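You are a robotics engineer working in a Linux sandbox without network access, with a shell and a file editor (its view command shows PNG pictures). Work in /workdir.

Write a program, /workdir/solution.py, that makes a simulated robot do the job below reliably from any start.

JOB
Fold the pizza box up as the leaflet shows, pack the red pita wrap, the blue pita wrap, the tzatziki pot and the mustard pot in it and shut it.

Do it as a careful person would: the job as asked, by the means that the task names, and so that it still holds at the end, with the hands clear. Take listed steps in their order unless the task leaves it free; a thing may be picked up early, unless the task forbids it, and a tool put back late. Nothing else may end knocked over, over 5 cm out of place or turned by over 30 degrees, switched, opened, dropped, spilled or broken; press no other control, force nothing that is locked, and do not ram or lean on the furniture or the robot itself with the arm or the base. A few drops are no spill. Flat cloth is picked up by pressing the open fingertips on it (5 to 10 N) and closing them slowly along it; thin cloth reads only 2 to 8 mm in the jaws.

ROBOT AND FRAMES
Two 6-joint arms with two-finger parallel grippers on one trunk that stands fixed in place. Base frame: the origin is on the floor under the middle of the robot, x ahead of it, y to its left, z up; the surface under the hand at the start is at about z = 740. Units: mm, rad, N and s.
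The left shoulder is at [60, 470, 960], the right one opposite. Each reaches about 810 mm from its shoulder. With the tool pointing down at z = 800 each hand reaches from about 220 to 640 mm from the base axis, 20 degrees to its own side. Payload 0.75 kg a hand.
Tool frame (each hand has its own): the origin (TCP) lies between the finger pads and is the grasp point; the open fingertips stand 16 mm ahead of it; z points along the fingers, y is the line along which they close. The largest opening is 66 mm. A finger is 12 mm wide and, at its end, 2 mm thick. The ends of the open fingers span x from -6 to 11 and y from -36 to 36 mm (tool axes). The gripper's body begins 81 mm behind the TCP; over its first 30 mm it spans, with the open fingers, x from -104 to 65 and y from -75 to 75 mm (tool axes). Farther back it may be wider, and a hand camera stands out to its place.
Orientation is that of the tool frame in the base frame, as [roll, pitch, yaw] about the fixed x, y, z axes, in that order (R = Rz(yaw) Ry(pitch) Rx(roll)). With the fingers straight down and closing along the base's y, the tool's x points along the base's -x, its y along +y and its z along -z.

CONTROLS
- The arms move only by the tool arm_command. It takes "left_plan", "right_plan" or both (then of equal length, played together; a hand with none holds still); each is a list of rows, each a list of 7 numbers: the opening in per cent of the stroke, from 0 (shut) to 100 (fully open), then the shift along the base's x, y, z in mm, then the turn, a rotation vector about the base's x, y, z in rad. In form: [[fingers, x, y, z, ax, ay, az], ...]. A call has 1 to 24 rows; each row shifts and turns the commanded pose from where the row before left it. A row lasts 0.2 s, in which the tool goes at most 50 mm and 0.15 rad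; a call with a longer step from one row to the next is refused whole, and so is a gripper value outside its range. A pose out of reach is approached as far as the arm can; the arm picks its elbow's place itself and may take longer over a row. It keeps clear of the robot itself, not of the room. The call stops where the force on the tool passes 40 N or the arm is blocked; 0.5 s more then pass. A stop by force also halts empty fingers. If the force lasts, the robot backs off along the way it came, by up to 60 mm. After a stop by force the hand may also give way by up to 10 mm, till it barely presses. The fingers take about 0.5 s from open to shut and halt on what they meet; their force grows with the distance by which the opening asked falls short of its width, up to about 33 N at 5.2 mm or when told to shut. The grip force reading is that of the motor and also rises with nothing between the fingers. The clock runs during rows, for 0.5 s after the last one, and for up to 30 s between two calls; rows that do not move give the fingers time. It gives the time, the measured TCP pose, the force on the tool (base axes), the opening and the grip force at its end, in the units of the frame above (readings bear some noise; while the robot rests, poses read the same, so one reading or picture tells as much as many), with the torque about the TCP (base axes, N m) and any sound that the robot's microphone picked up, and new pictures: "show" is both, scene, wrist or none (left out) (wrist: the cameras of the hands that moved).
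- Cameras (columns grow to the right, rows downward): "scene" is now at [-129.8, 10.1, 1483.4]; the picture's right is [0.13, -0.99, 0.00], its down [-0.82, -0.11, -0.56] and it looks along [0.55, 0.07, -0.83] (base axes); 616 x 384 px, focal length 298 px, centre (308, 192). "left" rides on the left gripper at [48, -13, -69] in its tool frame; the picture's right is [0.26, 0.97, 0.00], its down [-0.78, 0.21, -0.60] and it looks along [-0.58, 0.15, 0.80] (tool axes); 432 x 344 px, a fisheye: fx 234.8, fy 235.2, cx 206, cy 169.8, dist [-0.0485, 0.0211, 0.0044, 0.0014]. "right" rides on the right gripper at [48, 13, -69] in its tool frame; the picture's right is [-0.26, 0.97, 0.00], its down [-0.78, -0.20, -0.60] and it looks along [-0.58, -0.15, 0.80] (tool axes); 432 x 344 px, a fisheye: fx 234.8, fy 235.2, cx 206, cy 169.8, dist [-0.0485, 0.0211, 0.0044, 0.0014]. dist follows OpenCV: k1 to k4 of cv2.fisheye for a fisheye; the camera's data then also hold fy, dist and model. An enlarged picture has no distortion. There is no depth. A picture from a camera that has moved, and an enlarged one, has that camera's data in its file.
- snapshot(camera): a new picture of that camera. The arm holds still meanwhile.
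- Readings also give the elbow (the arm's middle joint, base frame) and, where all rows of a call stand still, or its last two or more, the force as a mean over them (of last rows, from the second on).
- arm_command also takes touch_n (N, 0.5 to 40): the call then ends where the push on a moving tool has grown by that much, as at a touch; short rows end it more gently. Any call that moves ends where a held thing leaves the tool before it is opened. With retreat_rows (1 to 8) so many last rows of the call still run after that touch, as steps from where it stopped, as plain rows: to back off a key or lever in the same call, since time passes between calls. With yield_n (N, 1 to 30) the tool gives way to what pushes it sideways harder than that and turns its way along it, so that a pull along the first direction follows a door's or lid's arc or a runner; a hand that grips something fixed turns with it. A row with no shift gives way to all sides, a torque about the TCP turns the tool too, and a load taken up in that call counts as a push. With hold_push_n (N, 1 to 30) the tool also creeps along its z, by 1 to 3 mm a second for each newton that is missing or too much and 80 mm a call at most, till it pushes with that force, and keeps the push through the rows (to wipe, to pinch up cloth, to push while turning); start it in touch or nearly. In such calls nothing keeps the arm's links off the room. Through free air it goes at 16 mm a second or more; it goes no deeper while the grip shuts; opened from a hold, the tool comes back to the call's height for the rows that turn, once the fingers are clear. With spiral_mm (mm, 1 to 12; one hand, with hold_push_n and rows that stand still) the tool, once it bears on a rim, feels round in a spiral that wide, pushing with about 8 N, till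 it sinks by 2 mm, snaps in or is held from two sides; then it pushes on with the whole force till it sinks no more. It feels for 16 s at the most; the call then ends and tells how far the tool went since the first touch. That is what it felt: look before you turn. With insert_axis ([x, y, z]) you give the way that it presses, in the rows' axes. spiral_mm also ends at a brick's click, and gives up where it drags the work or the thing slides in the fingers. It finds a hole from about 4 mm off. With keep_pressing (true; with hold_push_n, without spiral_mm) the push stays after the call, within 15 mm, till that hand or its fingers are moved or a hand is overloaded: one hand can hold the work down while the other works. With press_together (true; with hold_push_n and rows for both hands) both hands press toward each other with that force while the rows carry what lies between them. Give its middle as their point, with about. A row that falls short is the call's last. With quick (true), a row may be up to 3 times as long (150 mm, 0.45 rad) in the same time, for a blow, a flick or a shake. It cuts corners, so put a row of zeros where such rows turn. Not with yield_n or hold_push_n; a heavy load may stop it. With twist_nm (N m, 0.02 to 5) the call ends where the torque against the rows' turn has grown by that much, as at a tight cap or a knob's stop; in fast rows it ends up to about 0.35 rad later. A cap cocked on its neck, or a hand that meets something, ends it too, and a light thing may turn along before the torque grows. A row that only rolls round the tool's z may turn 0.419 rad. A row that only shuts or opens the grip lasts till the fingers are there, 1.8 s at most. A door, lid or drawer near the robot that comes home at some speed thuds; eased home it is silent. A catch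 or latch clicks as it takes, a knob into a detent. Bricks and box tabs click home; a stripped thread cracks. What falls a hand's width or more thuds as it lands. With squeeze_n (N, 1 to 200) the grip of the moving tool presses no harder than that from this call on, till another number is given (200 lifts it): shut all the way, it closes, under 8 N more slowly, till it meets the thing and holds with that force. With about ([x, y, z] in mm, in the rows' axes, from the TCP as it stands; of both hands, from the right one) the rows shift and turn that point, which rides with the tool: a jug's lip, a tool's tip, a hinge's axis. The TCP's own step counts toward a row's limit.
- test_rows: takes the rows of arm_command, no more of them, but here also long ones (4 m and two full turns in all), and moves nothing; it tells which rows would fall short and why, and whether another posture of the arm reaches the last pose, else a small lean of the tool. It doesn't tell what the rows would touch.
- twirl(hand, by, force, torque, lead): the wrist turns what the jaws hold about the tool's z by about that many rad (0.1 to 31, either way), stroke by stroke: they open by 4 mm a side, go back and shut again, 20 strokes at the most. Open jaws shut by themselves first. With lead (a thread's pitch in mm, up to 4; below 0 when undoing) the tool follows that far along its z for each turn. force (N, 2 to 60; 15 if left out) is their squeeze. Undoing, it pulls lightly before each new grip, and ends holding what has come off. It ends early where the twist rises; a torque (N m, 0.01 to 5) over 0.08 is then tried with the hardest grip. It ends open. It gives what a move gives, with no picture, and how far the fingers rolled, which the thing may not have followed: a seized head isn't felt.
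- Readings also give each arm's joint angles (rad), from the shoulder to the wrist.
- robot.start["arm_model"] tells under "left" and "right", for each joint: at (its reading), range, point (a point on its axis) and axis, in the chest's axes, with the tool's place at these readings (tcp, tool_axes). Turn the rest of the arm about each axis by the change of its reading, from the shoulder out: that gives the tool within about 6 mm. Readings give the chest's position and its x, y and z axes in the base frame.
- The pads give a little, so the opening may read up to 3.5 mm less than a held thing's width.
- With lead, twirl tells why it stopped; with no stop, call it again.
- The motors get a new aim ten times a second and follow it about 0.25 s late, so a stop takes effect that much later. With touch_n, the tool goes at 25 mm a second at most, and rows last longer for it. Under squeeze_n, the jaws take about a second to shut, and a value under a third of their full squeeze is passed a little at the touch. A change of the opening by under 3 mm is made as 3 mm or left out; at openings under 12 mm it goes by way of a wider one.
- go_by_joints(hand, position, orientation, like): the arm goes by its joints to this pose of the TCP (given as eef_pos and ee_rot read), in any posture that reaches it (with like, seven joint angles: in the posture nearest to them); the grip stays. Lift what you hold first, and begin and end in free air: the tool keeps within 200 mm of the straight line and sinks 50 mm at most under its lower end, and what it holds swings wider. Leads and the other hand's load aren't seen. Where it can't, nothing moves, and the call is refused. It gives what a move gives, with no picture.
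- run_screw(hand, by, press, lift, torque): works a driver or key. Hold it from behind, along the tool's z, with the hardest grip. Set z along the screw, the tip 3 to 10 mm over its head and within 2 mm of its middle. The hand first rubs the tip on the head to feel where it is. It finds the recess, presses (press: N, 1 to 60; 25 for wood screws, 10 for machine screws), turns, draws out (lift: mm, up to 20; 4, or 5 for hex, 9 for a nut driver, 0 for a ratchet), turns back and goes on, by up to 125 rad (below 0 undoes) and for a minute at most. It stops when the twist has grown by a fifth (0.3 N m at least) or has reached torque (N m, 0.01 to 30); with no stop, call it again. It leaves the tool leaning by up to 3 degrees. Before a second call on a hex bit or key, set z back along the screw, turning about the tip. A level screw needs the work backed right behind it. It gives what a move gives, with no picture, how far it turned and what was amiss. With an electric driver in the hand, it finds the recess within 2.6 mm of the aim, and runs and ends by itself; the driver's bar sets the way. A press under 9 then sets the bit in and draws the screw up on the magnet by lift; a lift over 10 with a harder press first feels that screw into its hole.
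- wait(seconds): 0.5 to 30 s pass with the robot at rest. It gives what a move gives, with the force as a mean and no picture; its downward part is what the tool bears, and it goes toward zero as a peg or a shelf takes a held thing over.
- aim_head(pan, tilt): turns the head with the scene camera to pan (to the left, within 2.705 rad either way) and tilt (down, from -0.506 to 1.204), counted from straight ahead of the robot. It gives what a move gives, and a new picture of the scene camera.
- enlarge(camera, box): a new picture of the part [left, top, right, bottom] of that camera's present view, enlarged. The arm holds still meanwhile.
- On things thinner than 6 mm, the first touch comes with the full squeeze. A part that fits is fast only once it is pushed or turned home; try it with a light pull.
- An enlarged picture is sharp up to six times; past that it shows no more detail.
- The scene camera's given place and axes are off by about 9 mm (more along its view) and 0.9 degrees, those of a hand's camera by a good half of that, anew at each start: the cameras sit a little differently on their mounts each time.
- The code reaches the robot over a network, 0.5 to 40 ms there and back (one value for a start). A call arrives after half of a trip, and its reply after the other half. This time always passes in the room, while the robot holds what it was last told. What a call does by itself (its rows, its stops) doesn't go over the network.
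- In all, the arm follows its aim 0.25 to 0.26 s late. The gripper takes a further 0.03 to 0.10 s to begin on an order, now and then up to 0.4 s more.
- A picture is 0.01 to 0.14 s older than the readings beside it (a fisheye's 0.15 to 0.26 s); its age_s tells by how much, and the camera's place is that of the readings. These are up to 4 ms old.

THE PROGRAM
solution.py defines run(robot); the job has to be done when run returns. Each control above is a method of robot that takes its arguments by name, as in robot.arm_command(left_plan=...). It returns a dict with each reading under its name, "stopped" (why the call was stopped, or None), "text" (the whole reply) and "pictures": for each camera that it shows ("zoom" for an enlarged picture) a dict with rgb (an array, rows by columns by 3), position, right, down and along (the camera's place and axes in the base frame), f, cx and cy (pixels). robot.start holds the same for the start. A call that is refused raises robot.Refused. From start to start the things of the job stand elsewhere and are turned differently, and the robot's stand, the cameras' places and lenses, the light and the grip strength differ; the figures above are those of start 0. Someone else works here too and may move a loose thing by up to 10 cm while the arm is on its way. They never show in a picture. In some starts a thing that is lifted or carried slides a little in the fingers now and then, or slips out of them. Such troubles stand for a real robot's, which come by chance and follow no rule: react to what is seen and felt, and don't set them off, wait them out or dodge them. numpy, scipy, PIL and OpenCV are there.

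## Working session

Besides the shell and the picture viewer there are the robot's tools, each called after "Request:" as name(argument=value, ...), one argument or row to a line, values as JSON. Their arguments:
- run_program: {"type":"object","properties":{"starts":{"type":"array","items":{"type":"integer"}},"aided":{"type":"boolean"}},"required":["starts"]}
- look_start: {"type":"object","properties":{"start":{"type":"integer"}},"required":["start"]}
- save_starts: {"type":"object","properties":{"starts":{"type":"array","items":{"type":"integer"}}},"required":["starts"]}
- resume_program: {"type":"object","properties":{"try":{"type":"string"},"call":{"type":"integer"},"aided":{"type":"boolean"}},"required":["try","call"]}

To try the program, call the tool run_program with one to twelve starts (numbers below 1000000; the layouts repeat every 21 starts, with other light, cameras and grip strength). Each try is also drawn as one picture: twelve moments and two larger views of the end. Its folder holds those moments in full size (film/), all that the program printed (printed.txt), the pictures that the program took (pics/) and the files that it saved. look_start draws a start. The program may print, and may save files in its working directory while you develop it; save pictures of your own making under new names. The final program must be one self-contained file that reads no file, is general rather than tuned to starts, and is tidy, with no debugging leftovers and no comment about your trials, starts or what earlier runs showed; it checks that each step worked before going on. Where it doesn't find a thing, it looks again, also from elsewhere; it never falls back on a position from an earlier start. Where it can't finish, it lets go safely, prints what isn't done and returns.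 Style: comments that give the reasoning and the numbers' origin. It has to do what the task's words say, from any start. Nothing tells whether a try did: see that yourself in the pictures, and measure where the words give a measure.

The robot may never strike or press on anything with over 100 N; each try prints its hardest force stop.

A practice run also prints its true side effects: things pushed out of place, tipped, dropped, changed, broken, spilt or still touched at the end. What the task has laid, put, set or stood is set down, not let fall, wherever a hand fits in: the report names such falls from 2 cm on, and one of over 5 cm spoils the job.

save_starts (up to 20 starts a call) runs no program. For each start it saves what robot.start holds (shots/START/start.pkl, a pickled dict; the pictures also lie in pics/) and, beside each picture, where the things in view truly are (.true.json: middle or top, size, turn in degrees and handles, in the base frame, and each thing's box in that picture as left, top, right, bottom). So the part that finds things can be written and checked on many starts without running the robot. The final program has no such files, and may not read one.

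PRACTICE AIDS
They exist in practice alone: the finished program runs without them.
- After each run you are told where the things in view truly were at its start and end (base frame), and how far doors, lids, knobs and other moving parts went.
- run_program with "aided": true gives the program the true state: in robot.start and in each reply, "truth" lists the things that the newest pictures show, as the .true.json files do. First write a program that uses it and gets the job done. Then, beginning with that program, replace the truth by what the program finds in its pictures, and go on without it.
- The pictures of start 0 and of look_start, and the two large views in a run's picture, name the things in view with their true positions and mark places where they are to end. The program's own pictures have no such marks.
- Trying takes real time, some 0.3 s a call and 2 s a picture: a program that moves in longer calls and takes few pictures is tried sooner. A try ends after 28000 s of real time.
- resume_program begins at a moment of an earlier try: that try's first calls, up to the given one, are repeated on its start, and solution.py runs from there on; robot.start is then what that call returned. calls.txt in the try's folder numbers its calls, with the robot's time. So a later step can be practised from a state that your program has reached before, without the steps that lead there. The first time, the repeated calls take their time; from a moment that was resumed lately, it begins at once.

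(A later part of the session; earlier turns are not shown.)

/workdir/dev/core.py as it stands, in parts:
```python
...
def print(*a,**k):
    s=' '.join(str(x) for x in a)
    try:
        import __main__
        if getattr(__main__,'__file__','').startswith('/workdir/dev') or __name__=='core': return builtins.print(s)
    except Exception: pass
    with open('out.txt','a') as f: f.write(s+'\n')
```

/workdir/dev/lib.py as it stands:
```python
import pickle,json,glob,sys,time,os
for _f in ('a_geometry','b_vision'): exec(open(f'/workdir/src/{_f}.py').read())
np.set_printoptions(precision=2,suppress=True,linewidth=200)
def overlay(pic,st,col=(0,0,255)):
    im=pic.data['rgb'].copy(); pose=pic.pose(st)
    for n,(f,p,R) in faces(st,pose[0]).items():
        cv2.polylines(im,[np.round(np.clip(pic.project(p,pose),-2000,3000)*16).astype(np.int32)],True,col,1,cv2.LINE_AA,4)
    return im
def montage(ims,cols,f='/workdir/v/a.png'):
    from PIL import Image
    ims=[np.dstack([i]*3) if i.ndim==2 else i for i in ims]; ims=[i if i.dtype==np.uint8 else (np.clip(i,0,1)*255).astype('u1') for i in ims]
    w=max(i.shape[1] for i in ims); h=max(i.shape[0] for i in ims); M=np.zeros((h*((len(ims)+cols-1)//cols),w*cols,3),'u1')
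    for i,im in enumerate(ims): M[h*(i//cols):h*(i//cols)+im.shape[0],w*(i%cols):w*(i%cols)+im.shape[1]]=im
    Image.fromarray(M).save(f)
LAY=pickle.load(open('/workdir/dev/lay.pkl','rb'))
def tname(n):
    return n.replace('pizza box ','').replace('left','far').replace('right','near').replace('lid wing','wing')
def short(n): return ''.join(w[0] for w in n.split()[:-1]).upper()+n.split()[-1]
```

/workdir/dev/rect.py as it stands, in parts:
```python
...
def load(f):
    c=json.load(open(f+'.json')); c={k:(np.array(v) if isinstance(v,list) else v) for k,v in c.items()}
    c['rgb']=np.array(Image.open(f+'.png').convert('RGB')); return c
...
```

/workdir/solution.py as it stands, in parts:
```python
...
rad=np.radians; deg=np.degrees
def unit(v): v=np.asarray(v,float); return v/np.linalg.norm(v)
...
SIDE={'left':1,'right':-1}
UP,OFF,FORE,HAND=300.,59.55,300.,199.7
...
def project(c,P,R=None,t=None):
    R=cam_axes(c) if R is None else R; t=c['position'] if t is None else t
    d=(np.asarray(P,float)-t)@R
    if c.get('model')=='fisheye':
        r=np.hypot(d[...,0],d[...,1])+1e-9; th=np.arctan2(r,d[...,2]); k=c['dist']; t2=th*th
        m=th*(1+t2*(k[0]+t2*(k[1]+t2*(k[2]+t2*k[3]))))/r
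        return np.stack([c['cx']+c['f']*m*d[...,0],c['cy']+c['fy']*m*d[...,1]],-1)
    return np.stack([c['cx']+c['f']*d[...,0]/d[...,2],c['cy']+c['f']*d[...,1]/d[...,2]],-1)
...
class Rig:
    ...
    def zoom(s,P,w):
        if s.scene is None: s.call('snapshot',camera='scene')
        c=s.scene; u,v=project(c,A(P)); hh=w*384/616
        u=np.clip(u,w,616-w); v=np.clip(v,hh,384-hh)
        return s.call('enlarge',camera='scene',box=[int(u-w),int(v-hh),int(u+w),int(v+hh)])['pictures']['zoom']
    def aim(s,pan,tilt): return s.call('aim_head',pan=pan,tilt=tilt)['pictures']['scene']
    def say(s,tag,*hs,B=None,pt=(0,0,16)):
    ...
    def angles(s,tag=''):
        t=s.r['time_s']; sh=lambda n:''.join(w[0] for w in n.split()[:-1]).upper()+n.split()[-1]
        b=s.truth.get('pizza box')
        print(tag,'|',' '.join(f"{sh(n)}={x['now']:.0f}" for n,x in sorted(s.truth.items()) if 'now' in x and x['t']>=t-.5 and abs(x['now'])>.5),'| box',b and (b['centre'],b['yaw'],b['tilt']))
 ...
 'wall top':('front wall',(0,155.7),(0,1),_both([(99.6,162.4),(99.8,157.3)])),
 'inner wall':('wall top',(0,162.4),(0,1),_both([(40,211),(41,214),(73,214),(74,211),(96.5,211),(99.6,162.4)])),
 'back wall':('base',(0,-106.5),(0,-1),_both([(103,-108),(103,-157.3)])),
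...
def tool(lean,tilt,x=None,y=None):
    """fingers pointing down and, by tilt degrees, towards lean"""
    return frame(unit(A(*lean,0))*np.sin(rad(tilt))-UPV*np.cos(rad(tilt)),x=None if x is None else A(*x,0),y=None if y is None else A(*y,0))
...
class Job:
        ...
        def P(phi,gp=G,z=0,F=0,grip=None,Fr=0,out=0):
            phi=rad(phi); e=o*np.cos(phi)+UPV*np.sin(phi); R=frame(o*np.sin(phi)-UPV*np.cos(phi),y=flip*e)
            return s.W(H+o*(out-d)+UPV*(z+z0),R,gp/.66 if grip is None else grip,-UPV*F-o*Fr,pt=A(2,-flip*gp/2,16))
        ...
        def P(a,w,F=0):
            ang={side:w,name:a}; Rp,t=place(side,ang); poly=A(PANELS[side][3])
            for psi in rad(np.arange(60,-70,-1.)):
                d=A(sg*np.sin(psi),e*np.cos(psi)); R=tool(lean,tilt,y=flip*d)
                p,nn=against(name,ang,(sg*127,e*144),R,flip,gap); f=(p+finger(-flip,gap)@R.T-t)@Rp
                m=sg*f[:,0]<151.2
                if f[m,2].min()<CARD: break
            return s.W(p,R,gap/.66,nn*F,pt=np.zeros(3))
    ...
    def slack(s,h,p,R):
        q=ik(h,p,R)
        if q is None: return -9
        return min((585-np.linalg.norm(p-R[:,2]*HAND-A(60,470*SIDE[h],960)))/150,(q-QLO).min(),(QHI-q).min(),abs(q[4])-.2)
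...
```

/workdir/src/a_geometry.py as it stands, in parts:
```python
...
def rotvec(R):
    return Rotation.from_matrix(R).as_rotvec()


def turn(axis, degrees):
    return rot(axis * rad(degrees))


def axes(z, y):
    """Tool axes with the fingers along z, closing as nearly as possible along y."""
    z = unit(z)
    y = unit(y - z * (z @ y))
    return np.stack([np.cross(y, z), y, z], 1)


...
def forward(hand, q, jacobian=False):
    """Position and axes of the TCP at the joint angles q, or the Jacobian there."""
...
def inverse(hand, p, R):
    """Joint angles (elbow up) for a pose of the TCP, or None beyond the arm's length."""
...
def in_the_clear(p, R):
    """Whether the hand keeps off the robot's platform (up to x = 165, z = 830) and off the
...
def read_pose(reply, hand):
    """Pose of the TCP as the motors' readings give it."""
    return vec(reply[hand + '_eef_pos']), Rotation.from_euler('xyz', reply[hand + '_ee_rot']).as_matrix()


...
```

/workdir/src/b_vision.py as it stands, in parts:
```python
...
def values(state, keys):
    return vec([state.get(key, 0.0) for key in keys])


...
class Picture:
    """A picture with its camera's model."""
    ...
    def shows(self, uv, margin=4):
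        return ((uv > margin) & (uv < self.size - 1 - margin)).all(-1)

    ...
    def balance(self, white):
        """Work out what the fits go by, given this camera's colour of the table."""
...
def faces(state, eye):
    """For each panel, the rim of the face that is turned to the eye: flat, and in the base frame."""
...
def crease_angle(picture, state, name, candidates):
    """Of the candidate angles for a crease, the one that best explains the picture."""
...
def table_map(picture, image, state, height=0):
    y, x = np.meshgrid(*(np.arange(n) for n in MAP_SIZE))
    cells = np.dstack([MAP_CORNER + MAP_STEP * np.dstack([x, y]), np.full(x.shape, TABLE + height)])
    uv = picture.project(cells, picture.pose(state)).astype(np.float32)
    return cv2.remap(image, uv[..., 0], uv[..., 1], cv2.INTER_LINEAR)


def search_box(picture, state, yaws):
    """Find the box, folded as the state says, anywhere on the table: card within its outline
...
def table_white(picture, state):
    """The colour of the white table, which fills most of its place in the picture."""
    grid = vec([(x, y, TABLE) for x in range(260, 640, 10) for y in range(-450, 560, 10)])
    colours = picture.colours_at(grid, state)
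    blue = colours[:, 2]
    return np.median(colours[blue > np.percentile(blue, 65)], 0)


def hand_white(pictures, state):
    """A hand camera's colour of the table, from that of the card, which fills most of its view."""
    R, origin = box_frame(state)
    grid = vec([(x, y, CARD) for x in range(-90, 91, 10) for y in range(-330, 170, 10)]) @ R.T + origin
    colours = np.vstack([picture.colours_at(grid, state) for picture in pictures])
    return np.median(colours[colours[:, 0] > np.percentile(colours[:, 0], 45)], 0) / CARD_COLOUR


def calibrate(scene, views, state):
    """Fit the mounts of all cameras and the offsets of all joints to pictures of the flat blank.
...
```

View /workdir/v/a.png

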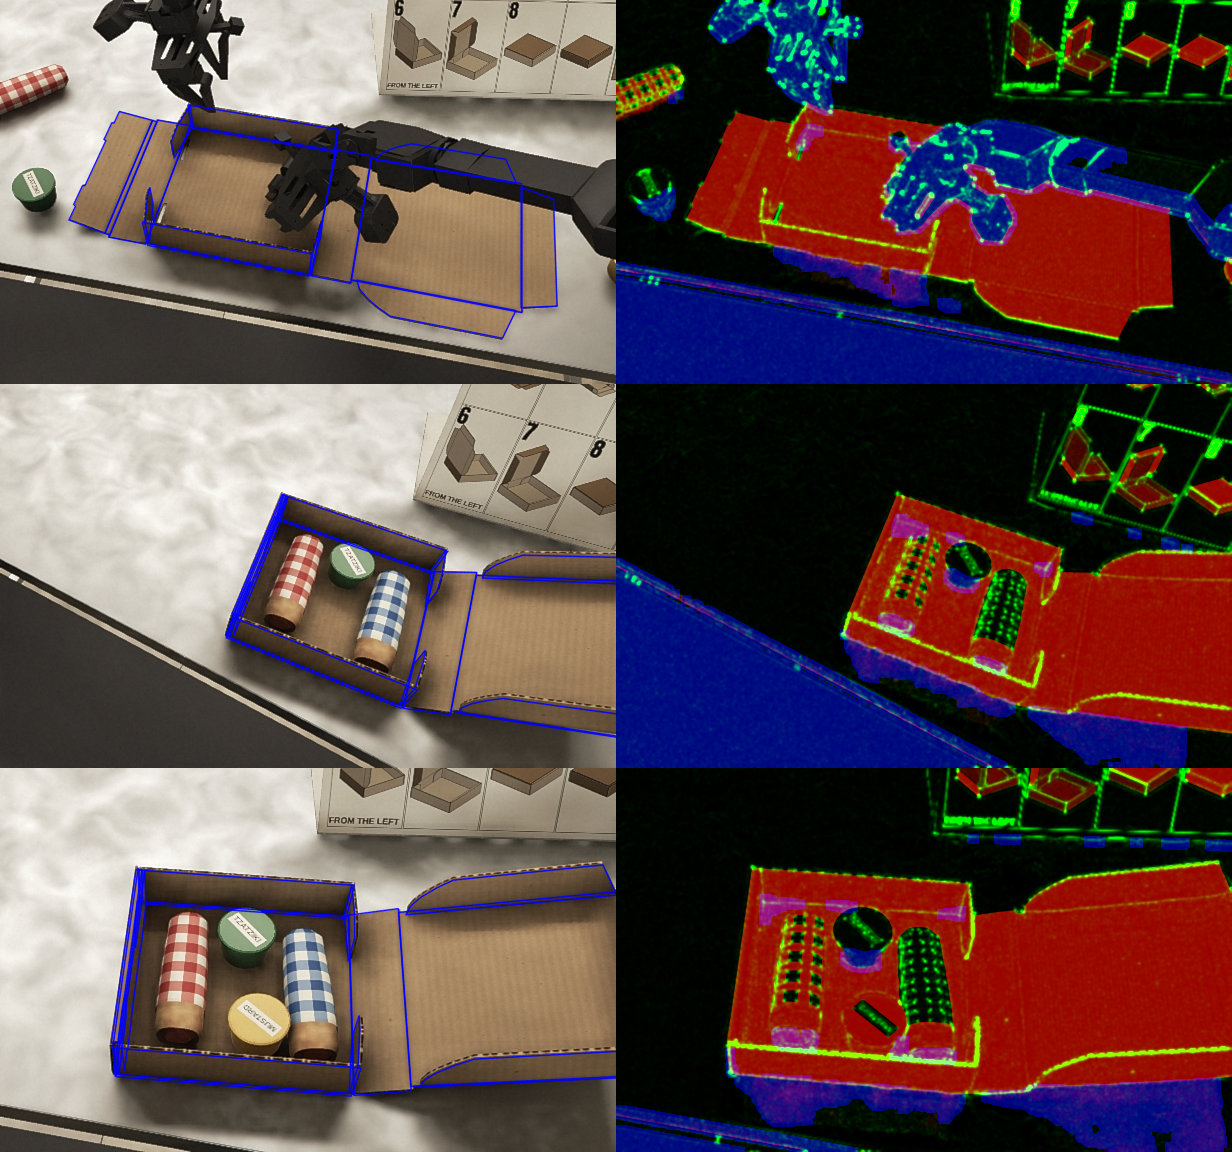

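```bash
cd /workdir; cat > /tmp/t.py <<'E'
exec(open('/workdir/dev/lib.py').read())
ims=[]
for k in (0,8,12,28,33,18):
    s=pickle.load(open(f'/workdir/shots/{k}/start.pkl','rb')); pic=Picture('scene',s['pictures']['scene']); st=dict(x=410,y=100,yaw=0)
    w=table_white(pic,st); pic.balance(w); m=table_map(pic,pic.rgb,st); r,g,b=np.moveaxis(m+.01,2,0)
    A=(r-g)/(r+g); B=(g-b)/(g+b); L=m.mean(2)
    o=np.zeros_like(m); o[(np.abs(A+B)<.06)&(L>.3)]=.5
    o[(A>.2)&(B<.1)&(L>.12)]=(1,0,0); o[(A+B<-.14)&(B<-.05)&(L>.1)]=(0,0,1); o[(A<-.08)&(B>.03)&(L>.08)]=(0,1,0); o[(B>.19)&(A<.45*B)&(A>0)&(L>.2)]=(1,1,0)
    ims+=[m[::-1,::-1]*.85,o[::-1,::-1]]
montage(ims,4)
for k in range(21):
    t=LAY[k].get('leaflet'); print(k,t and (t['centre'],t['size'],t['yaw']),end='; ')
E
python3 /tmp/t.py
```

```text
0 None; 1 None; 2 None; 3 None; 4 None; 5 None; 6 None; 7 None; 8 None; 9 None; 10 None; 11 None; 12 None; 13 None; 14 None; 15 None; 16 None; 17 None; 18 None; 19 None; 20 None; 
```

View /workdir/v/a.png

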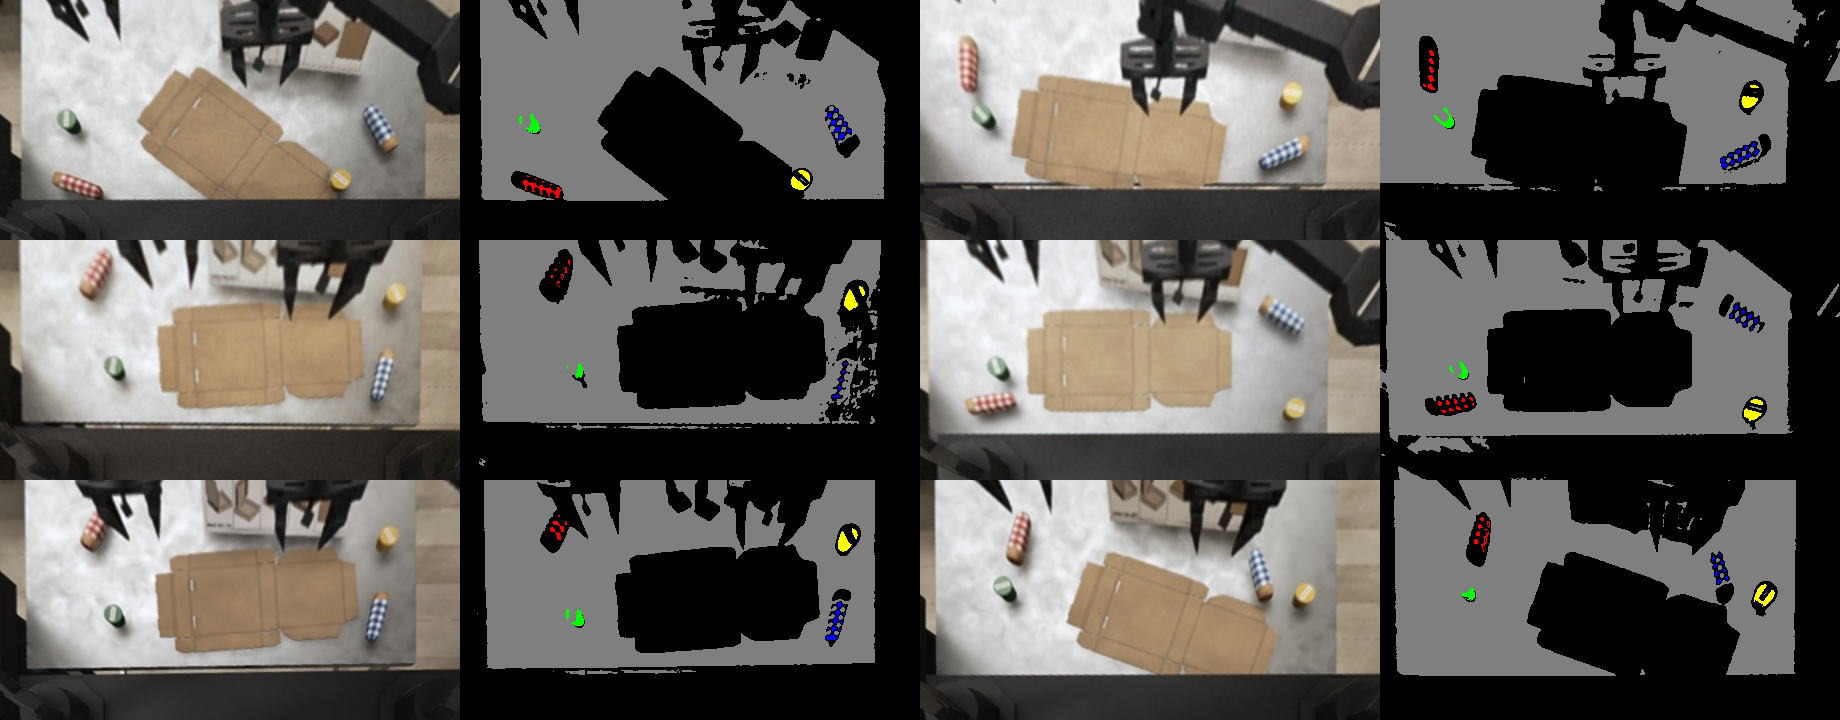

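```bash
cd /workdir/src; cat > c_arms.py <<'E'


# ------------------------------------------------------------------------------ moving

class Setback(Exception):
    """A step went wrong in a way that another attempt may mend."""


class Stuck(Exception):
    """The job cannot be finished."""


# Where a hand is truly to be, its opening, and the force with which it is to push (a vector
# in the base frame). None keeps what was asked before.
Aim = namedtuple('Aim', 'p R gap push', defaults=(None,) * 4)
NO_PUSH = np.zeros(3)

# The joints as measured by loading them: stiffness in N m/rad, sag under the arm's own weight
# in rad per metre of lever, and the dead band of their friction.
STIFFNESS = vec(190, 230, 200, 75, 200, 20)
SAG = rad(vec(0, 3.1, 0.8, 1.9, 4.5, 0))
DEAD_BAND = rad(vec(0.15, 0.42, 0.35, 0.2, 0.28, 0.1))
SHOULDER_DEAD_BAND = rad(1.475)     # more of it per metre of lever


class Arms:
    """Takes the hands to true poses. The rows of arm_command are relative to a command that the
    soft joints never quite reach, so that command is kept track of here and is set ahead of
    the aim by the sag, the friction and the give under the force wanted."""

    def __init__(self, robot, state):
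        self.robot, self.state, self.reply = robot, state, robot.start
        self.clicks = 0
        self.aim, self.command, self.play = {}, {}, {}
        for hand in SIDE:
            self.aim[hand] = Aim(gap=min(self.gap(hand), STROKE))
            self.start_over(hand)
            self.command[hand] = self.command_for(hand, inverse(hand, *self.pose(hand)), NO_PUSH)

    def call(self, control, **arguments):
        try:
            reply = getattr(self.robot, control)(**arguments)
        except self.robot.Refused as refusal:
            raise Setback(f'{control} was refused: {refusal}')
        if 'left_eef_pos' in reply:
            self.reply = reply
        self.clicks += str(reply.get('heard')).count('click')
        record(self, control, arguments, reply)  #D
        return reply

    def wait(self, seconds):
        self.call('wait', seconds=seconds)

    def gap(self, hand):
        return self.reply[hand + '_finger_gap']

    def pose(self, hand):
        """True pose of the TCP."""
        return forward(hand, inverse(hand, *read_pose(self.reply, hand)) + values(self.state, OFFSET[hand]))

    def lag(self, hand):
        return self.aim[hand].p - self.pose(hand)[0]

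    def start_over(self, hand):
        """After a stop, the robot's command is where the hand stands."""
        self.aim[hand] = Aim(*self.pose(hand), self.aim[hand].gap, NO_PUSH)
        self.command[hand], self.play[hand] = read_pose(self.reply, hand), np.zeros(6)

    def trim(self, hand):
        """Put what a hand in free air is off its aim down to the command; the next row mends it."""
        (p, R), aim, (command_p, command_R) = self.pose(hand), self.aim[hand], self.command[hand]
        self.command[hand] = command_p + p - aim.p, R @ aim.R.T @ command_R

    def command_for(self, hand, q, push):
        J, R = forward(hand, q, jacobian=True), forward(hand, q)[1]
        # The weight is taken to act 110 mm behind the TCP.
        lever = -(J[2] - 110 * np.cross(J[3:].T, R[:, 2])[:, 2]) / 1000
        band = DEAD_BAND + SHOULDER_DEAD_BAND * lever[1] * np.eye(6)[1]
        give = J[:3].T @ push / 1000 / STIFFNESS
        return forward(hand, q + give - SAG * lever + band * self.play[hand] - values(self.state, OFFSET[hand]))

    def rows_to(self, hand, goal, count):
        """Rows that take a hand in a straight line from its aim to the goal."""
        start, rows = self.aim[hand], []
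        swing, q = rotvec(goal.R @ start.R.T), inverse(hand, start.p, start.R)
        for k in np.arange(1, count + 1) / count:
            before, q = q, inverse(hand, start.p + k * (goal.p - start.p), rot(k * swing) @ start.R)
            if q is None or before is None or (q < JOINT_MIN).any() or (q > JOINT_MAX).any() or norm(q - before) > 1.5:
                raise Setback(f'the {hand} hand cannot reach {goal.p.round()}')
            push = start.push + k * (goal.push - start.push)
            # A joint sticks on the side it last came from; under load it creeps off it.
            self.play[hand] = np.clip((q - before) / rad(0.04) if push.any()
                                      else self.play[hand] + (q - before) / rad(0.1), -1, 1)
            (p0, R0), (p1, R1) = self.command[hand], self.command_for(hand, q, push)
            self.command[hand] = p1, R1
            rows.append(np.r_[100 * goal.gap / STROKE, p1 - p0, rotvec(R1 @ R0.T)])
        self.aim[hand] = goal
        return rows

    def plan(self, paths, step, swing):
        """Rows for each hand along its path of aims, at most step mm and swing rad a row."""
        rows = {hand: [] for hand in paths}
        for i in range(max(map(len, paths.values()))):
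            goals, count = {}, 1
            for hand, path in paths.items():
                now = self.aim[hand]
                goal = Aim(*(old if new is None else new for old, new in zip(now, path[min(i, len(path) - 1)])))
                goals[hand] = goal._replace(gap=np.clip(goal.gap, 0, STROKE))
                needed = max(norm(goal.p - now.p) / step, norm(rotvec(goal.R @ now.R.T)) / swing,
                             norm(goal.push - now.push) / 6)
                count = max(count, int(np.ceil(needed - 1e-6)))
            for hand in paths:
                rows[hand] += self.rows_to(hand, goals[hand], count)
        # The corrections may have lengthened a row beyond the limit of 50 mm and 0.15 rad.
        parts = np.max([[1 + int(max(norm(row[1:4]) / 49, norm(row[4:]) / 0.148)) for row in rows[hand]]
                        for hand in rows], 0)
        return {hand: [np.r_[row[0], row[1:] / n].tolist() for row, n in zip(rows[hand], parts) for _ in range(n)]
                for hand in rows}

    def move(self, paths, step=25, swing=0.1, **options):
        """Move one hand or both, each through its list of aims."""
        before = dict(self.aim), dict(self.command), dict(self.play)
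        try:
            rows = self.plan(paths, step, swing)
        except Setback:
            self.aim, self.command, self.play = before
            raise
        for first in range(0, max(map(len, rows.values())), 24):
            plans = {hand + '_plan': rows[hand][first:first + 24] for hand in rows}
            reply = self.call('arm_command', **plans, **options)
            trouble = reply['stopped'] or ('out of reach' in reply['text'] and 'a pose was out of reach')
            if trouble:
                for hand in SIDE if 'force on the tool' in trouble else paths:
                    self.start_over(hand)
                raise Setback(trouble)

    def go(self, hand, *aims, **options):
        self.move({hand: list(aims)}, **options)

    def lift(self, hand, by):
        self.go(hand, Aim(push=NO_PUSH), Aim(self.aim[hand].p + UP * by), step=12)

    def cross(self, goals, height):
        """Rise to the height over the table and swing, joint by joint, to above the goals."""
        paths = {}
        for hand, goal in goals.items():
            now = self.aim[hand]
            a, b = (vec(*p[:2], max(p[2], TABLE + height)) for p in (now.p, goal.p))
            qa, qb = inverse(hand, a, now.R), inverse(hand, b, goal.R)
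            if qa is None or qb is None:
                raise Setback(f'the {hand} hand cannot pass that high')
            count = 1 + int(max(np.abs(qb - qa).max() / 0.12, norm(b - a) / 35))
            paths[hand] = [Aim(a, push=NO_PUSH)]
            for k in np.arange(1, count + 1) / count:
                p, R = forward(hand, qa + k * (qb - qa))
                paths[hand].append(Aim(vec(*p[:2], max(p[2], min(a[2], b[2]))), R, goal.gap))
        self.move(paths, step=42, swing=0.14)

    def descend(self, goals):
        """Come straight down to the goals, mending the error twice on the way."""
        self.move({hand: [Aim(goal.p + UP * dz, goal.R, goal.gap) for dz in (30, 26, 20, 15)]
                   for hand, goal in goals.items()}, step=42, swing=0.14)
        for hand in goals:
            self.trim(hand)
        self.move({hand: [goal._replace(push=NO_PUSH)] for hand, goal in goals.items()}, step=4)
        note(self, 'landed', *[(h, self.lag(h)) for h in goals if norm(self.lag(h)) > 2.5], quiet=True)  #D
        for hand in goals:
            self.trim(hand)

    def park(self, *hands, height=130):
        """Put hands where they hide nothing on the table from the scene camera."""
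        self.cross({hand: Aim(vec(330, 470 * SIDE[hand], 950), tool((0, 1))) for hand in hands}, height)
E
cat > d_watch.py <<'E'


# ------------------------------------------------------------------------------ watching

class Watch:
    """Keeps the state up to date with the cameras."""

    def __init__(self, arms):
        self.arms, self.state = arms, arms.state
        self.loose = {}     # for each crease that may have moved, by about how much
        self.scene = self.white = None

    def aim_head(self, pan, tilt):
        self.scene = Picture('scene', self.arms.call('aim_head', pan=pan, tilt=tilt)['pictures']['scene'])
        self.white = table_white(self.scene, self.state)

    def enlarged(self, points, margin):
        """A picture of the part of the scene that holds the points, with a margin in mm."""
        around = vec(points)[:, None] + margin * vec([1, 1, 0], [1, -1, 0], [-1, 1, 0], [-1, -1, 0])
        uv = self.scene.project(around.reshape(-1, 3), self.scene.pose(self.state))
        size = self.scene.size
        half = size / 2 * np.clip((np.ptp(uv, axis=0) / size).max(), 1 / 6, 1)     # sharp up to six times
        middle = np.clip((uv.min(0) + uv.max(0)) / 2, half, size - half)
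        reply = self.arms.call('enlarge', camera='scene', box=[int(v) for v in (*(middle - half), *(middle + half))])
        return Picture('scene', reply['pictures']['zoom']).balance(self.white)

    def table(self):
        return self.enlarged([(x, y, TABLE) for x in (200, 760) for y in (-560, 660)], 0)

    def box_picture(self):
        return self.enlarged(np.vstack([face[1] for face in faces(self.state, UP).values()]), 35)

    def follow(self, picture, creases=()):
        """Fit the box to a picture, after reading off the creases named, each from its candidate
        angles. Keeps the result, and says so, only if most of the outline fits."""
        spread = {'x': 8, 'y': 8, 'yaw': 2, **self.loose}
        state, (share,) = fit([picture], self.state, spread, (16, 10, 6, 4, 3, 3))
        if creases:
            for name in 2 * list(creases):
                state[name] = crease_angle(picture, state, name, creases[name])
            state, (share,) = fit([picture], state, spread, (10, 6, 4, 3, 3))
        if share > 0.55:
            self.state.update(state)
        report(self, share, creases)  #D
        return share > 0.55

    def look(self, creases=(), yaws=range(-40, 41, 4)):
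        """Bring the box's place up to date. If it is not where it was, search the whole table."""
        if not self.follow(self.box_picture(), creases):
            self.state.update(search_box(self.table(), self.state, [self.state['yaw'] + yaw for yaw in yaws]))
            if not self.follow(self.box_picture(), creases):
                raise Setback('the box is not to be seen as expected')

    def survey_poses(self, hand, count=14):
        """Poses over the hand's part of the table, leaning and rolled every way so that each
        joint's offset shows, from which its camera sees much of the blank's outline."""
        start = self.arms.robot.start
        camera = Picture(hand, start['pictures'][hand], start)
        outline = np.vstack([points for name, (_, points, _) in faces(self.state, UP).items()
                             if name.endswith(('side', 'ear', 'wing', 'flap', 'inner wall'))])
        draw, poses = np.random.default_rng(0).uniform, []
        for roll in np.linspace(-110, 110, count):
            best = (0,)
            for _ in range(60):
                p = vec(draw(290, 540), draw(-20, 330) if hand == 'left' else draw(-300, 60), TABLE + draw(90, 190))
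                out = unit((p - SHOULDER[hand]) * (1, 1, 0))
                across = np.cross(UP, out)
                R = axes(out * draw(-0.1, 0.8) + across * draw(-0.5, 0.5) - UP, across) @ turn(UP, roll)
                if min(slack(hand, p + UP * dz, R) for dz in (0, 40)) > 0.1 and in_the_clear(p, R):
                    camera.joints = inverse(hand, p, R)
                    uv = camera.project(outline, camera.pose({}))
                    # The fingers hide most of the picture's lower half.
                    best = max(best, (draw(0.6, 1) * (camera.shows(uv, 15) & (uv[:, 1] < 200)).sum(), p, R),
                               key=lambda entry: entry[0])
            if best[0]:
                poses.append(Aim(*best[1:], STROKE))
        return poses

    def survey(self):
        """Calibrate cameras and arms on the flat blank. It has to lie still meanwhile."""
        arms, scene, views = self.arms, [self.box_picture()], []
        for hand in SIDE:
            pictures = []
            for pose in self.survey_poses(hand):
                arms.cross({hand: pose}, 130)
                arms.go(hand, pose, Aim(), Aim())
                pictures.append(Picture(hand, arms.call('snapshot', camera=hand)['pictures'][hand], arms.reply))
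            arms.park(hand)
            white = hand_white(pictures, self.state)
            views += [picture.balance(white) for picture in pictures]
        scene.append(self.box_picture())
        state, shares = calibrate(scene, views, self.state)
        note(arms, 'survey', vec(shares).round(1), *[deg(values(state, OFFSET[h])) for h in SIDE])  #D
        if min(shares[:2]) < 0.6 or np.percentile(shares[2:], 25) < 0.5:
            raise Setback('the pictures of the blank do not agree')
        self.state.update(state)
        for hand in SIDE:
            arms.aim[hand] = Aim(*arms.pose(hand), *arms.aim[hand][2:])
E
cat > z_debug.py <<'E'


import pickle as _pickle
np.set_printoptions(precision=1, suppress=True, linewidth=200)
_LOG, _TRUTH = [], {}
def _short(n): return ''.join(w[0] for w in n.split()[:-1]).upper() + n.split()[-1]
def _out(*a):
    with open('out.txt', 'a') as f: f.write(' '.join(f'{x:.1f}' if isinstance(x, float) else str(x) for x in a) + '\n')
def record(arms, control, arguments, reply):
    slim = {k: v for k, v in reply.items() if k != 'text'}
    _LOG.append(dict(name=control, kw=arguments, r=slim, t=arms.reply['time_s'], aim={h: tuple(a) for h, a in arms.aim.items()}, state=dict(arms.state)))
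    for x in reply.get('truth') or []:
        n = x['name'].replace('pizza box ', '').replace('left', 'far').replace('right', 'near').replace('lid wing', 'wing')
        _TRUTH[n] = dict(x, i=len(_LOG))
    if reply.get('heard'): note(arms, 'HEARD', reply['heard'])
    if reply.get('stopped'): note(arms, 'STOP', reply['stopped'][:150])
def note(arms, *a, quiet=False):
    if not (quiet and len(a) == 1): _out(f"#{len(_LOG)} {arms.reply['time_s']:.0f}s", *a)
def report(watch, share, creases):
    s = watch.state; b = _TRUTH.get('pizza box'); fresh = {n: x for n, x in _TRUTH.items() if x['i'] == len(_LOG)}
    e = vec(s['x'] - b['centre'][0], s['y'] - b['centre'][1], s['yaw'] - b['yaw'] % 360 + 180) if 'pizza box' in fresh and b['tilt'] < 5 else ''
    t = lambda n: f"/{fresh[n]['now']:.0f}" if n in fresh else ''
    note(watch.arms, ' look' + '!' * bool(creases), vec(s['x'], s['y'], s['yaw']), f'q={share:.2f}', e,
         *[f"{_short(n)}={s.get(n, 0):.0f}{t(n)}" for n in CREASES + ['tipped'] if n in creases or (n in fresh and abs(fresh[n]['now'] - s.get(n, 0) - s.get('tipped', 0) * (n == 'back wall')) > 9)])
def dump(): _pickle.dump(_LOG, open('log.pkl', 'wb'))
E
cat > x_collect.py <<'E'
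def run(robot):
    arms = Arms(robot, dict(x=410, y=100, yaw=0)); w = Watch(arms)
    try:
        arms.park(*SIDE, height=240); w.aim_head(0.08, 0.95)
        w.state.update(search_box(w.table(), w.state, range(-180, 180, 4))); w.look(); w.survey(); w.look(); w.table()
        for s in (1, -1): w.enlarged([(x, y * s, TABLE) for x in (220, 740) for y in (200, 620)], 0)
        for n in ('red pita wrap', 'blue pita wrap', 'tzatziki pot', 'mustard pot'): w.enlarged([_TRUTH[n]['centre']], 110)
    finally: dump()
E
cat > ../dev/mk.sh <<'E'
#!/bin/bash
# development build: the source parts, the debug hooks and an optional tail
cd /workdir/src; cat [a-h]_*.py z_debug.py "$@" > ../solution.py; python3 -m py_compile ../solution.py
E
../dev/mk.sh x_collect.py; cd ..; cat > /tmp/t.py <<'E'
exec(open('/workdir/solution.py').read())
import pickle,time
class Ro: pass
r=Ro(); r.start=pickle.load(open('shots/0/start.pkl','rb')); a=Arms(r,dict(x=401,y=93,yaw=-37)); w=Watch(a)
for h in SIDE:
    t=time.time(); P=w.survey_poses(h); print(time.time()-t,len(P))
    for p in P[::3]: print(p.p,deg(inverse(h,p.p,p.R)))
E
python3 /tmp/t.py
```

```text
0.27446460723876953 14
[311.9 118.3 917.4] [ 65.4  12.  107.3 -31.8  51.8 142.5]
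[295.   62.7 917.1] [ 70.2  21.2  92.6 -28.3  61.6  84.6]
[400.2 229.2 921.4] [24.3 20.9 92.  24.1 77.7 -9. ]
[327.5 230.6 885.6] [  25.5   -0.   139.3   74.1   31.8 -128.8]
[518.3 298.8 896.4] [  10.3   24.    93.3   31.8   54.9 -123.5]
0.2711019515991211 14
[ 424.7 -140.6  923.1] [  37.    32.8   69.3   12.8   82.9 -116.8]
[ 318.7 -127.   901.9] [  43.3    6.3  124.2   54.7   26.3 -119.3]
[ 324.  -203.8  928.1] [ 37.5  -5.  128.   27.4  33.5 -39. ]
[ 303.8 -146.2  887.7] [ 42.5   5.  128.9  57.5  26.  -21.7]
[ 294.7 -188.6  849.8] [ 37.7   7.  133.7  57.4  28.2  27. ]
```

Request:
run_program(
  starts=[0,1,2,3,8,9,12,14,17,18,19,28],
  aided=true,
)

```text
start 0: the program ran to its end; ended at 123 s after 101 calls; force stops 0; side effects: none; picture: runs/060_start0/film.png
truly, at the start (base frame, mm): pizza box middle [401.0, 93.0, 741.0], turned 143.0 degrees; red pita wrap middle [251.0, 479.0, 757.0], turned -18.0 degrees; pizza box inside top [400.0, 91.0, 743.0], turned 143.0 degrees; blue pita wrap middle [415.0, -390.0, 757.0], turned 120.0 degrees; tzatziki pot middle [436.0, 506.0, 756.0], turned -3.0 degrees; mustard pot middle [263.0, -275.0, 756.0], turned -131.0 degrees; pizza box inner wall middle [514.0, 241.0, 741.0], turned to 0.0 degrees (shut 90.0, open 0.0); pizza box wall top middle [497.0, 219.0, 741.0], turned to 0.0 degrees (shut 90.0, open 0.0); pizza box right front ear middle [381.0, 274.0, 741.0], turned to 0.0 degrees (shut 90.0, open 0.0); pizza box back wall middle [322.0, -12.0, 741.0], turned to -0.0 degrees (shut 90.0, open 0.0); pizza box front wall middle [481.0, 197.0, 741.0], turned to -0.0 degrees (shut 90.0, open 0.0); pizza box left back ear middle [423.0, -88.0, 741.0], turned to 0.0 degrees (shut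 90.0, open 0.0); pizza box lid middle [246.0, -113.0, 741.0], turned to -0.0 degrees (shut 90.0, open 0.0); pizza box left lid wing middle [337.0, -186.0, 741.0], turned to 0.0 degrees (shut 90.0, open 0.0); pizza box left side middle [502.0, 16.0, 741.0], turned to 0.0 degrees (shut 90.0, open 0.0); pizza box right back ear middle [222.0, 64.0, 741.0], turned to 0.0 degrees (shut 90.0, open 0.0)
truly, at the end (base frame, mm): pizza box middle [401.0, 93.0, 741.0], turned 143.0 degrees; red pita wrap middle [251.0, 479.0, 757.0], turned -18.0 degrees; pizza box inside top [400.0, 91.0, 743.0], turned 143.0 degrees; blue pita wrap middle [415.0, -390.0, 757.0], turned 120.0 degrees; tzatziki pot middle [436.0, 506.0, 756.0], turned -3.0 degrees; mustard pot middle [263.0, -275.0, 756.0], turned -131.0 degrees; pizza box right front ear middle [381.0, 274.0, 741.0], turned to 0.0 degrees (shut 90.0, open 0.0); pizza box left lid wing middle [337.0, -186.0, 741.0], turned to 0.0 degrees (shut 90.0, open 0.0); pizza box inner wall middle [514.0, 241.0, 741.0], turned to 0.0 degrees (shut 90.0, open 0.0); pizza box wall top middle [497.0, 219.0, 741.0], turned to 0.0 degrees (shut 90.0, open 0.0); pizza box right side middle [301.0, 169.0, 741.0], turned to 0.0 degrees (shut 90.0, open 0.0); pizza box lid flap middle [173.0, -210.0, 741.0], turned to 0.0 degrees (shut 90.0, open 0.0); pizza box front wall middle [481.0, 197.0, 741.0], turned to -0.0 degrees (shut 90.0, open 0.0); pizza box lid middle [246.0, -113.0, 741.0], turned to -0.0 degrees (shut 90.0, open 0.0); pizza box left back ear middle [423.0, -88.0, 741.0], turned to 0.0 degrees (shut 90.0, open 0.0)
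truly, parts that move: pizza box inner wall turns from 90 (shut) to 0 (open) degrees: 0 at the start, 0 to 0 on the way, 0 at the end; pizza box wall top turns from 90 (shut) to 0 (open) degrees: 0 at the start, 0 to 0 on the way, 0 at the end; pizza box right front ear turns from 90 (shut) to 0 (open) degrees: 0 at the start, 0 to 0 on the way, 0 at the end; pizza box back wall turns from 90 (shut) to 0 (open) degrees: -0 at the start, -0 to -0 on the way, -0 at the end; pizza box front wall turns from 90 (shut) to 0 (open) degrees: -0 at the start, -0 to -0 on the way, -0 at the end; pizza box left back ear turns from 90 (shut) to 0 (open) degrees: 0 at the start, 0 to 0 on the way, 0 at the end; pizza box lid turns from 90 (shut) to 0 (open) degrees: -0 at the start, -0 to -0 on the way, -0 at the end; pizza box left lid wing turns from 90 (shut) to 0 (open) degrees: 0 at the start, 0 to 0 on the way, 0 at the end

start 1: the program crashed; ended at 6 s after 6 calls; force stops 0; side effects: none; picture: runs/060_start1/film.png
truly, at the start (base frame, mm): pizza box middle [468.0, 98.0, 741.0], turned 149.0 degrees; red pita wrap middle [672.0, 244.0, 757.0], turned 9.0 degrees; pizza box inside top [467.0, 96.0, 743.0], turned 149.0 degrees; blue pita wrap middle [317.0, -441.0, 757.0], turned 15.0 degrees; tzatziki pot middle [515.0, 508.0, 756.0], turned 150.0 degrees; mustard pot middle [538.0, -319.0, 756.0], turned -138.0 degrees; pizza box right lid wing middle [233.0, -65.0, 741.0], turned to 0.0 degrees (shut 90.0, open 0.0); pizza box lid middle [334.0, -122.0, 741.0], turned to 0.0 degrees (shut 90.0, open 0.0); pizza box right back ear middle [292.0, 51.0, 741.0], turned to 0.0 degrees (shut 90.0, open 0.0); pizza box right side middle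 [360.0, 163.0, 741.0], turned to 0.0 degrees (shut 90.0, open 0.0); pizza box lid flap middle [271.0, -226.0, 741.0], turned to 0.0 degrees (shut 90.0, open 0.0); pizza box back wall middle [400.0, -14.0, 741.0], turned to -0.0 degrees (shut 90.0, open 0.0); pizza box left lid wing middle [432.0, -185.0, 741.0], turned to 0.0 degrees (shut 90.0, open 0.0); pizza box right front ear middle [428.0, 276.0, 741.0], turned to -0.0 degrees (shut 90.0, open 0.0); pizza box left back ear middle [508.0, -79.0, 741.0], turned to 0.0 degrees (shut 90.0, open 0.0); pizza box front wall middle [536.0, 210.0, 741.0], turned to -0.0 degrees (shut 90.0, open 0.0)
truly, at the end (base frame, mm): pizza box middle [468.0, 98.0, 741.0], turned 149.0 degrees; red pita wrap middle [672.0, 244.0, 757.0], turned 9.0 degrees; pizza box inside top [467.0, 96.0, 743.0], turned 149.0 degrees; blue pita wrap middle [317.0, -441.0, 757.0], turned 15.0 degrees; tzatziki pot middle [515.0, 508.0, 756.0], turned 150.0 degrees; mustard pot middle [538.0, -319.0, 756.0], turned -138.0 degrees; pizza box right front ear middle [428.0, 276.0, 741.0], turned to -0.0 degrees (shut 90.0, open 0.0); pizza box lid flap middle [271.0, -226.0, 741.0], turned to 0.0 degrees (shut 90.0, open 0.0); pizza box left lid wing middle [432.0, -185.0, 741.0], turned to 0.0 degrees (shut 90.0, open 0.0); pizza box right side middle [360.0, 163.0, 741.0], turned to 0.0 degrees (shut 90.0, open 0.0); pizza box inner wall middle [564.0, 257.0, 741.0], turned to 0.0 degrees (shut 90.0, open 0.0); pizza box wall top middle [550.0, 234.0, 741.0], turned to 0.0 degrees (shut 90.0, open 0.0); pizza box front wall middle [536.0, 210.0, 741.0], turned to -0.0 degrees (shut 90.0, open 0.0); pizza box lid middle [334.0, -122.0, 741.0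], turned to 0.0 degrees (shut 90.0, open 0.0); battery charger middle [370.0, 880.0, 839.0], turned -180.0 degrees
truly, parts that move: pizza box right lid wing turns from 90 (shut) to 0 (open) degrees: 0 at the start, 0 to 0 on the way, 0 at the end; pizza box lid turns from 90 (shut) to 0 (open) degrees: 0 at the start, 0 to 0 on the way, 0 at the end; pizza box right back ear turns from 90 (shut) to 0 (open) degrees: 0 at the start, 0 to 0 on the way, 0 at the end; pizza box right side turns from 90 (shut) to 0 (open) degrees: 0 at the start, 0 to 0 on the way, 0 at the end; pizza box lid flap turns from 90 (shut) to 0 (open) degrees: 0 at the start, 0 to 0 on the way, 0 at the end; pizza box back wall turns from 90 (shut) to 0 (open) degrees: -0 at the start, -0 to -0 on the way, -0 at the end; pizza box left lid wing turns from 90 (shut) to 0 (open) degrees: 0 at the start, 0 to 0 on the way, 0 at the end; pizza box right front ear turns from 90 (shut) to 0 (open) degrees: -0 at the start, -0 to -0 on the way, -0 at the end
Traceback (most recent call last):
  File "solution.py", line 753, in run
    w.state.update(search_box(w.table(), w.state, range(-180, 180, 4))); w.look(); w.survey(); w.look(); w.table()
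                                                                         ~~~~~~^^
  File "solution.py", line 677, in look
    raise Setback('the box is not to be seen as expected')
<run_path>.Setback: the box is not to be seen as expected

start 2: the program crashed; ended at 5 s after 6 calls; force stops 0; side effects: none; picture: runs/060_start2/film.png
truly, at the start (base frame, mm): pizza box middle [432.0, 38.0, 741.0], turned -177.0 degrees; red pita wrap middle [688.0, 358.0, 757.0], turned 0.0 degrees; pizza box inside top [432.0, 36.0, 743.0], turned -177.0 degrees; blue pita wrap middle [560.0, -423.0, 757.0], turned 117.0 degrees; tzatziki pot middle [402.0, 380.0, 756.0], turned 49.0 degrees; mustard pot middle [391.0, -440.0, 756.0], turned 33.0 degrees; pizza box front wall middle [424.0, 169.0, 741.0], turned to -0.0 degrees (shut 90.0, open 0.0); pizza box wall top middle [422.0, 197.0, 741.0], turned to -0.0 degrees (shut 90.0, open 0.0); pizza box inner wall middle [421.0, 224.0, 741.0], turned to 0.0 degrees (shut 90.0, open 0.0); pizza box right front ear middle [298.0, 163.0, 741.0], turned to -0.0 degrees (shut 90.0, open 0.0); pizza box right lid wing middle [332.0, -229.0, 741.0], turned to 0.0 degrees (shut 90.0, open 0.0); pizza box lid middle [448.0, -219.0, 741.0], turned to 0.0 degrees (shut 90.0, open 0.0); pizza box right back ear middle [314.0, -100.0, 741.0], turned to 0.0 degrees (shut 90.0, open 0.0); pizza box right side middle [306.0, 30.0, 741.0], turned to 0.0 degrees (shut 90.0, open 0.0); pizza box back wall middle [440.0, -93.0, 741.0], turned to -0.0 degrees (shut 90.0, open 0.0); pizza box left front ear middle [550.0, 178.0, 741.0], turned to -0.0 degrees (shut 90.0, open 0.0)
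truly, at the end (base frame, mm): pizza box middle [432.0, 38.0, 741.0], turned -177.0 degrees; red pita wrap middle [688.0, 358.0, 757.0], turned 0.0 degrees; pizza box inside top [432.0, 36.0, 743.0], turned -177.0 degrees; blue pita wrap middle [560.0, -423.0, 757.0], turned 117.0 degrees; tzatziki pot middle [402.0, 380.0, 756.0], turned 49.0 degrees; mustard pot middle [391.0, -440.0, 756.0], turned 33.0 degrees; light bulb middle [200.0, 670.0, 1060.0], turned 90.0 degrees; pizza box lid flap middle [455.0, -340.0, 741.0], turned to 0.0 degrees (shut 90.0, open 0.0); light bulb middle [120.0, 670.0, 1060.0], turned 90.0 degrees; pizza box right lid wing middle [332.0, -229.0, 741.0], turned to 0.0 degrees (shut 90.0, open 0.0); pizza box inner wall middle [421.0, 224.0, 741.0], turned to 0.0 degrees (shut 90.0, open 0.0); pizza box lid middle [448.0, -219.0, 741.0], turned to 0.0 degrees (shut 90.0, open 0.0); pizza box wall top middle [422.0, 197.0, 741.0], turned to -0.0 degrees (shut 90.0, open 0.0); pizza box right front ear middle [298.0, 163.0, 741.0], turned to -0.0 degrees (shut 90.0, open 0.0); pizza box front wall middle [424.0, 169.0, 741.0], turned to -0.0 degrees (shut 90.0, open 0.0); pizza box left lid wing middle [564.0, -215.0, 741.0], turned to 0.0 degrees (shut 90.0, open 0.0)
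truly, parts that move: pizza box front wall turns from 90 (shut) to 0 (open) degrees: -0 at the start, -0 to -0 on the way, -0 at the end; pizza box wall top turns from 90 (shut) to 0 (open) degrees: -0 at the start, -0 to -0 on the way, -0 at the end; pizza box inner wall turns from 90 (shut) to 0 (open) degrees: 0 at the start, 0 to 0 on the way, 0 at the end; pizza box right front ear turns from 90 (shut) to 0 (open) degrees: -0 at the start, -0 to -0 on the way, -0 at the end; pizza box right lid wing turns from 90 (shut) to 0 (open) degrees: 0 at the start, 0 to 0 on the way, 0 at the end; pizza box lid turns from 90 (shut) to 0 (open) degrees: 0 at the start, 0 to 0 on the way, 0 at the end; pizza box right back ear turns from 90 (shut) to 0 (open) degrees: 0 at the start, 0 to 0 on the way, 0 at the end; pizza box right side turns from 90 (shut) to 0 (open) degrees: 0 at the start, 0 to 0 on the way, 0 at the end
Traceback (most recent call last):
  File "solution.py", line 753, in run
    w.state.update(search_box(w.table(), w.state, range(-180, 180, 4))); w.look(); w.survey(); w.look(); w.table()
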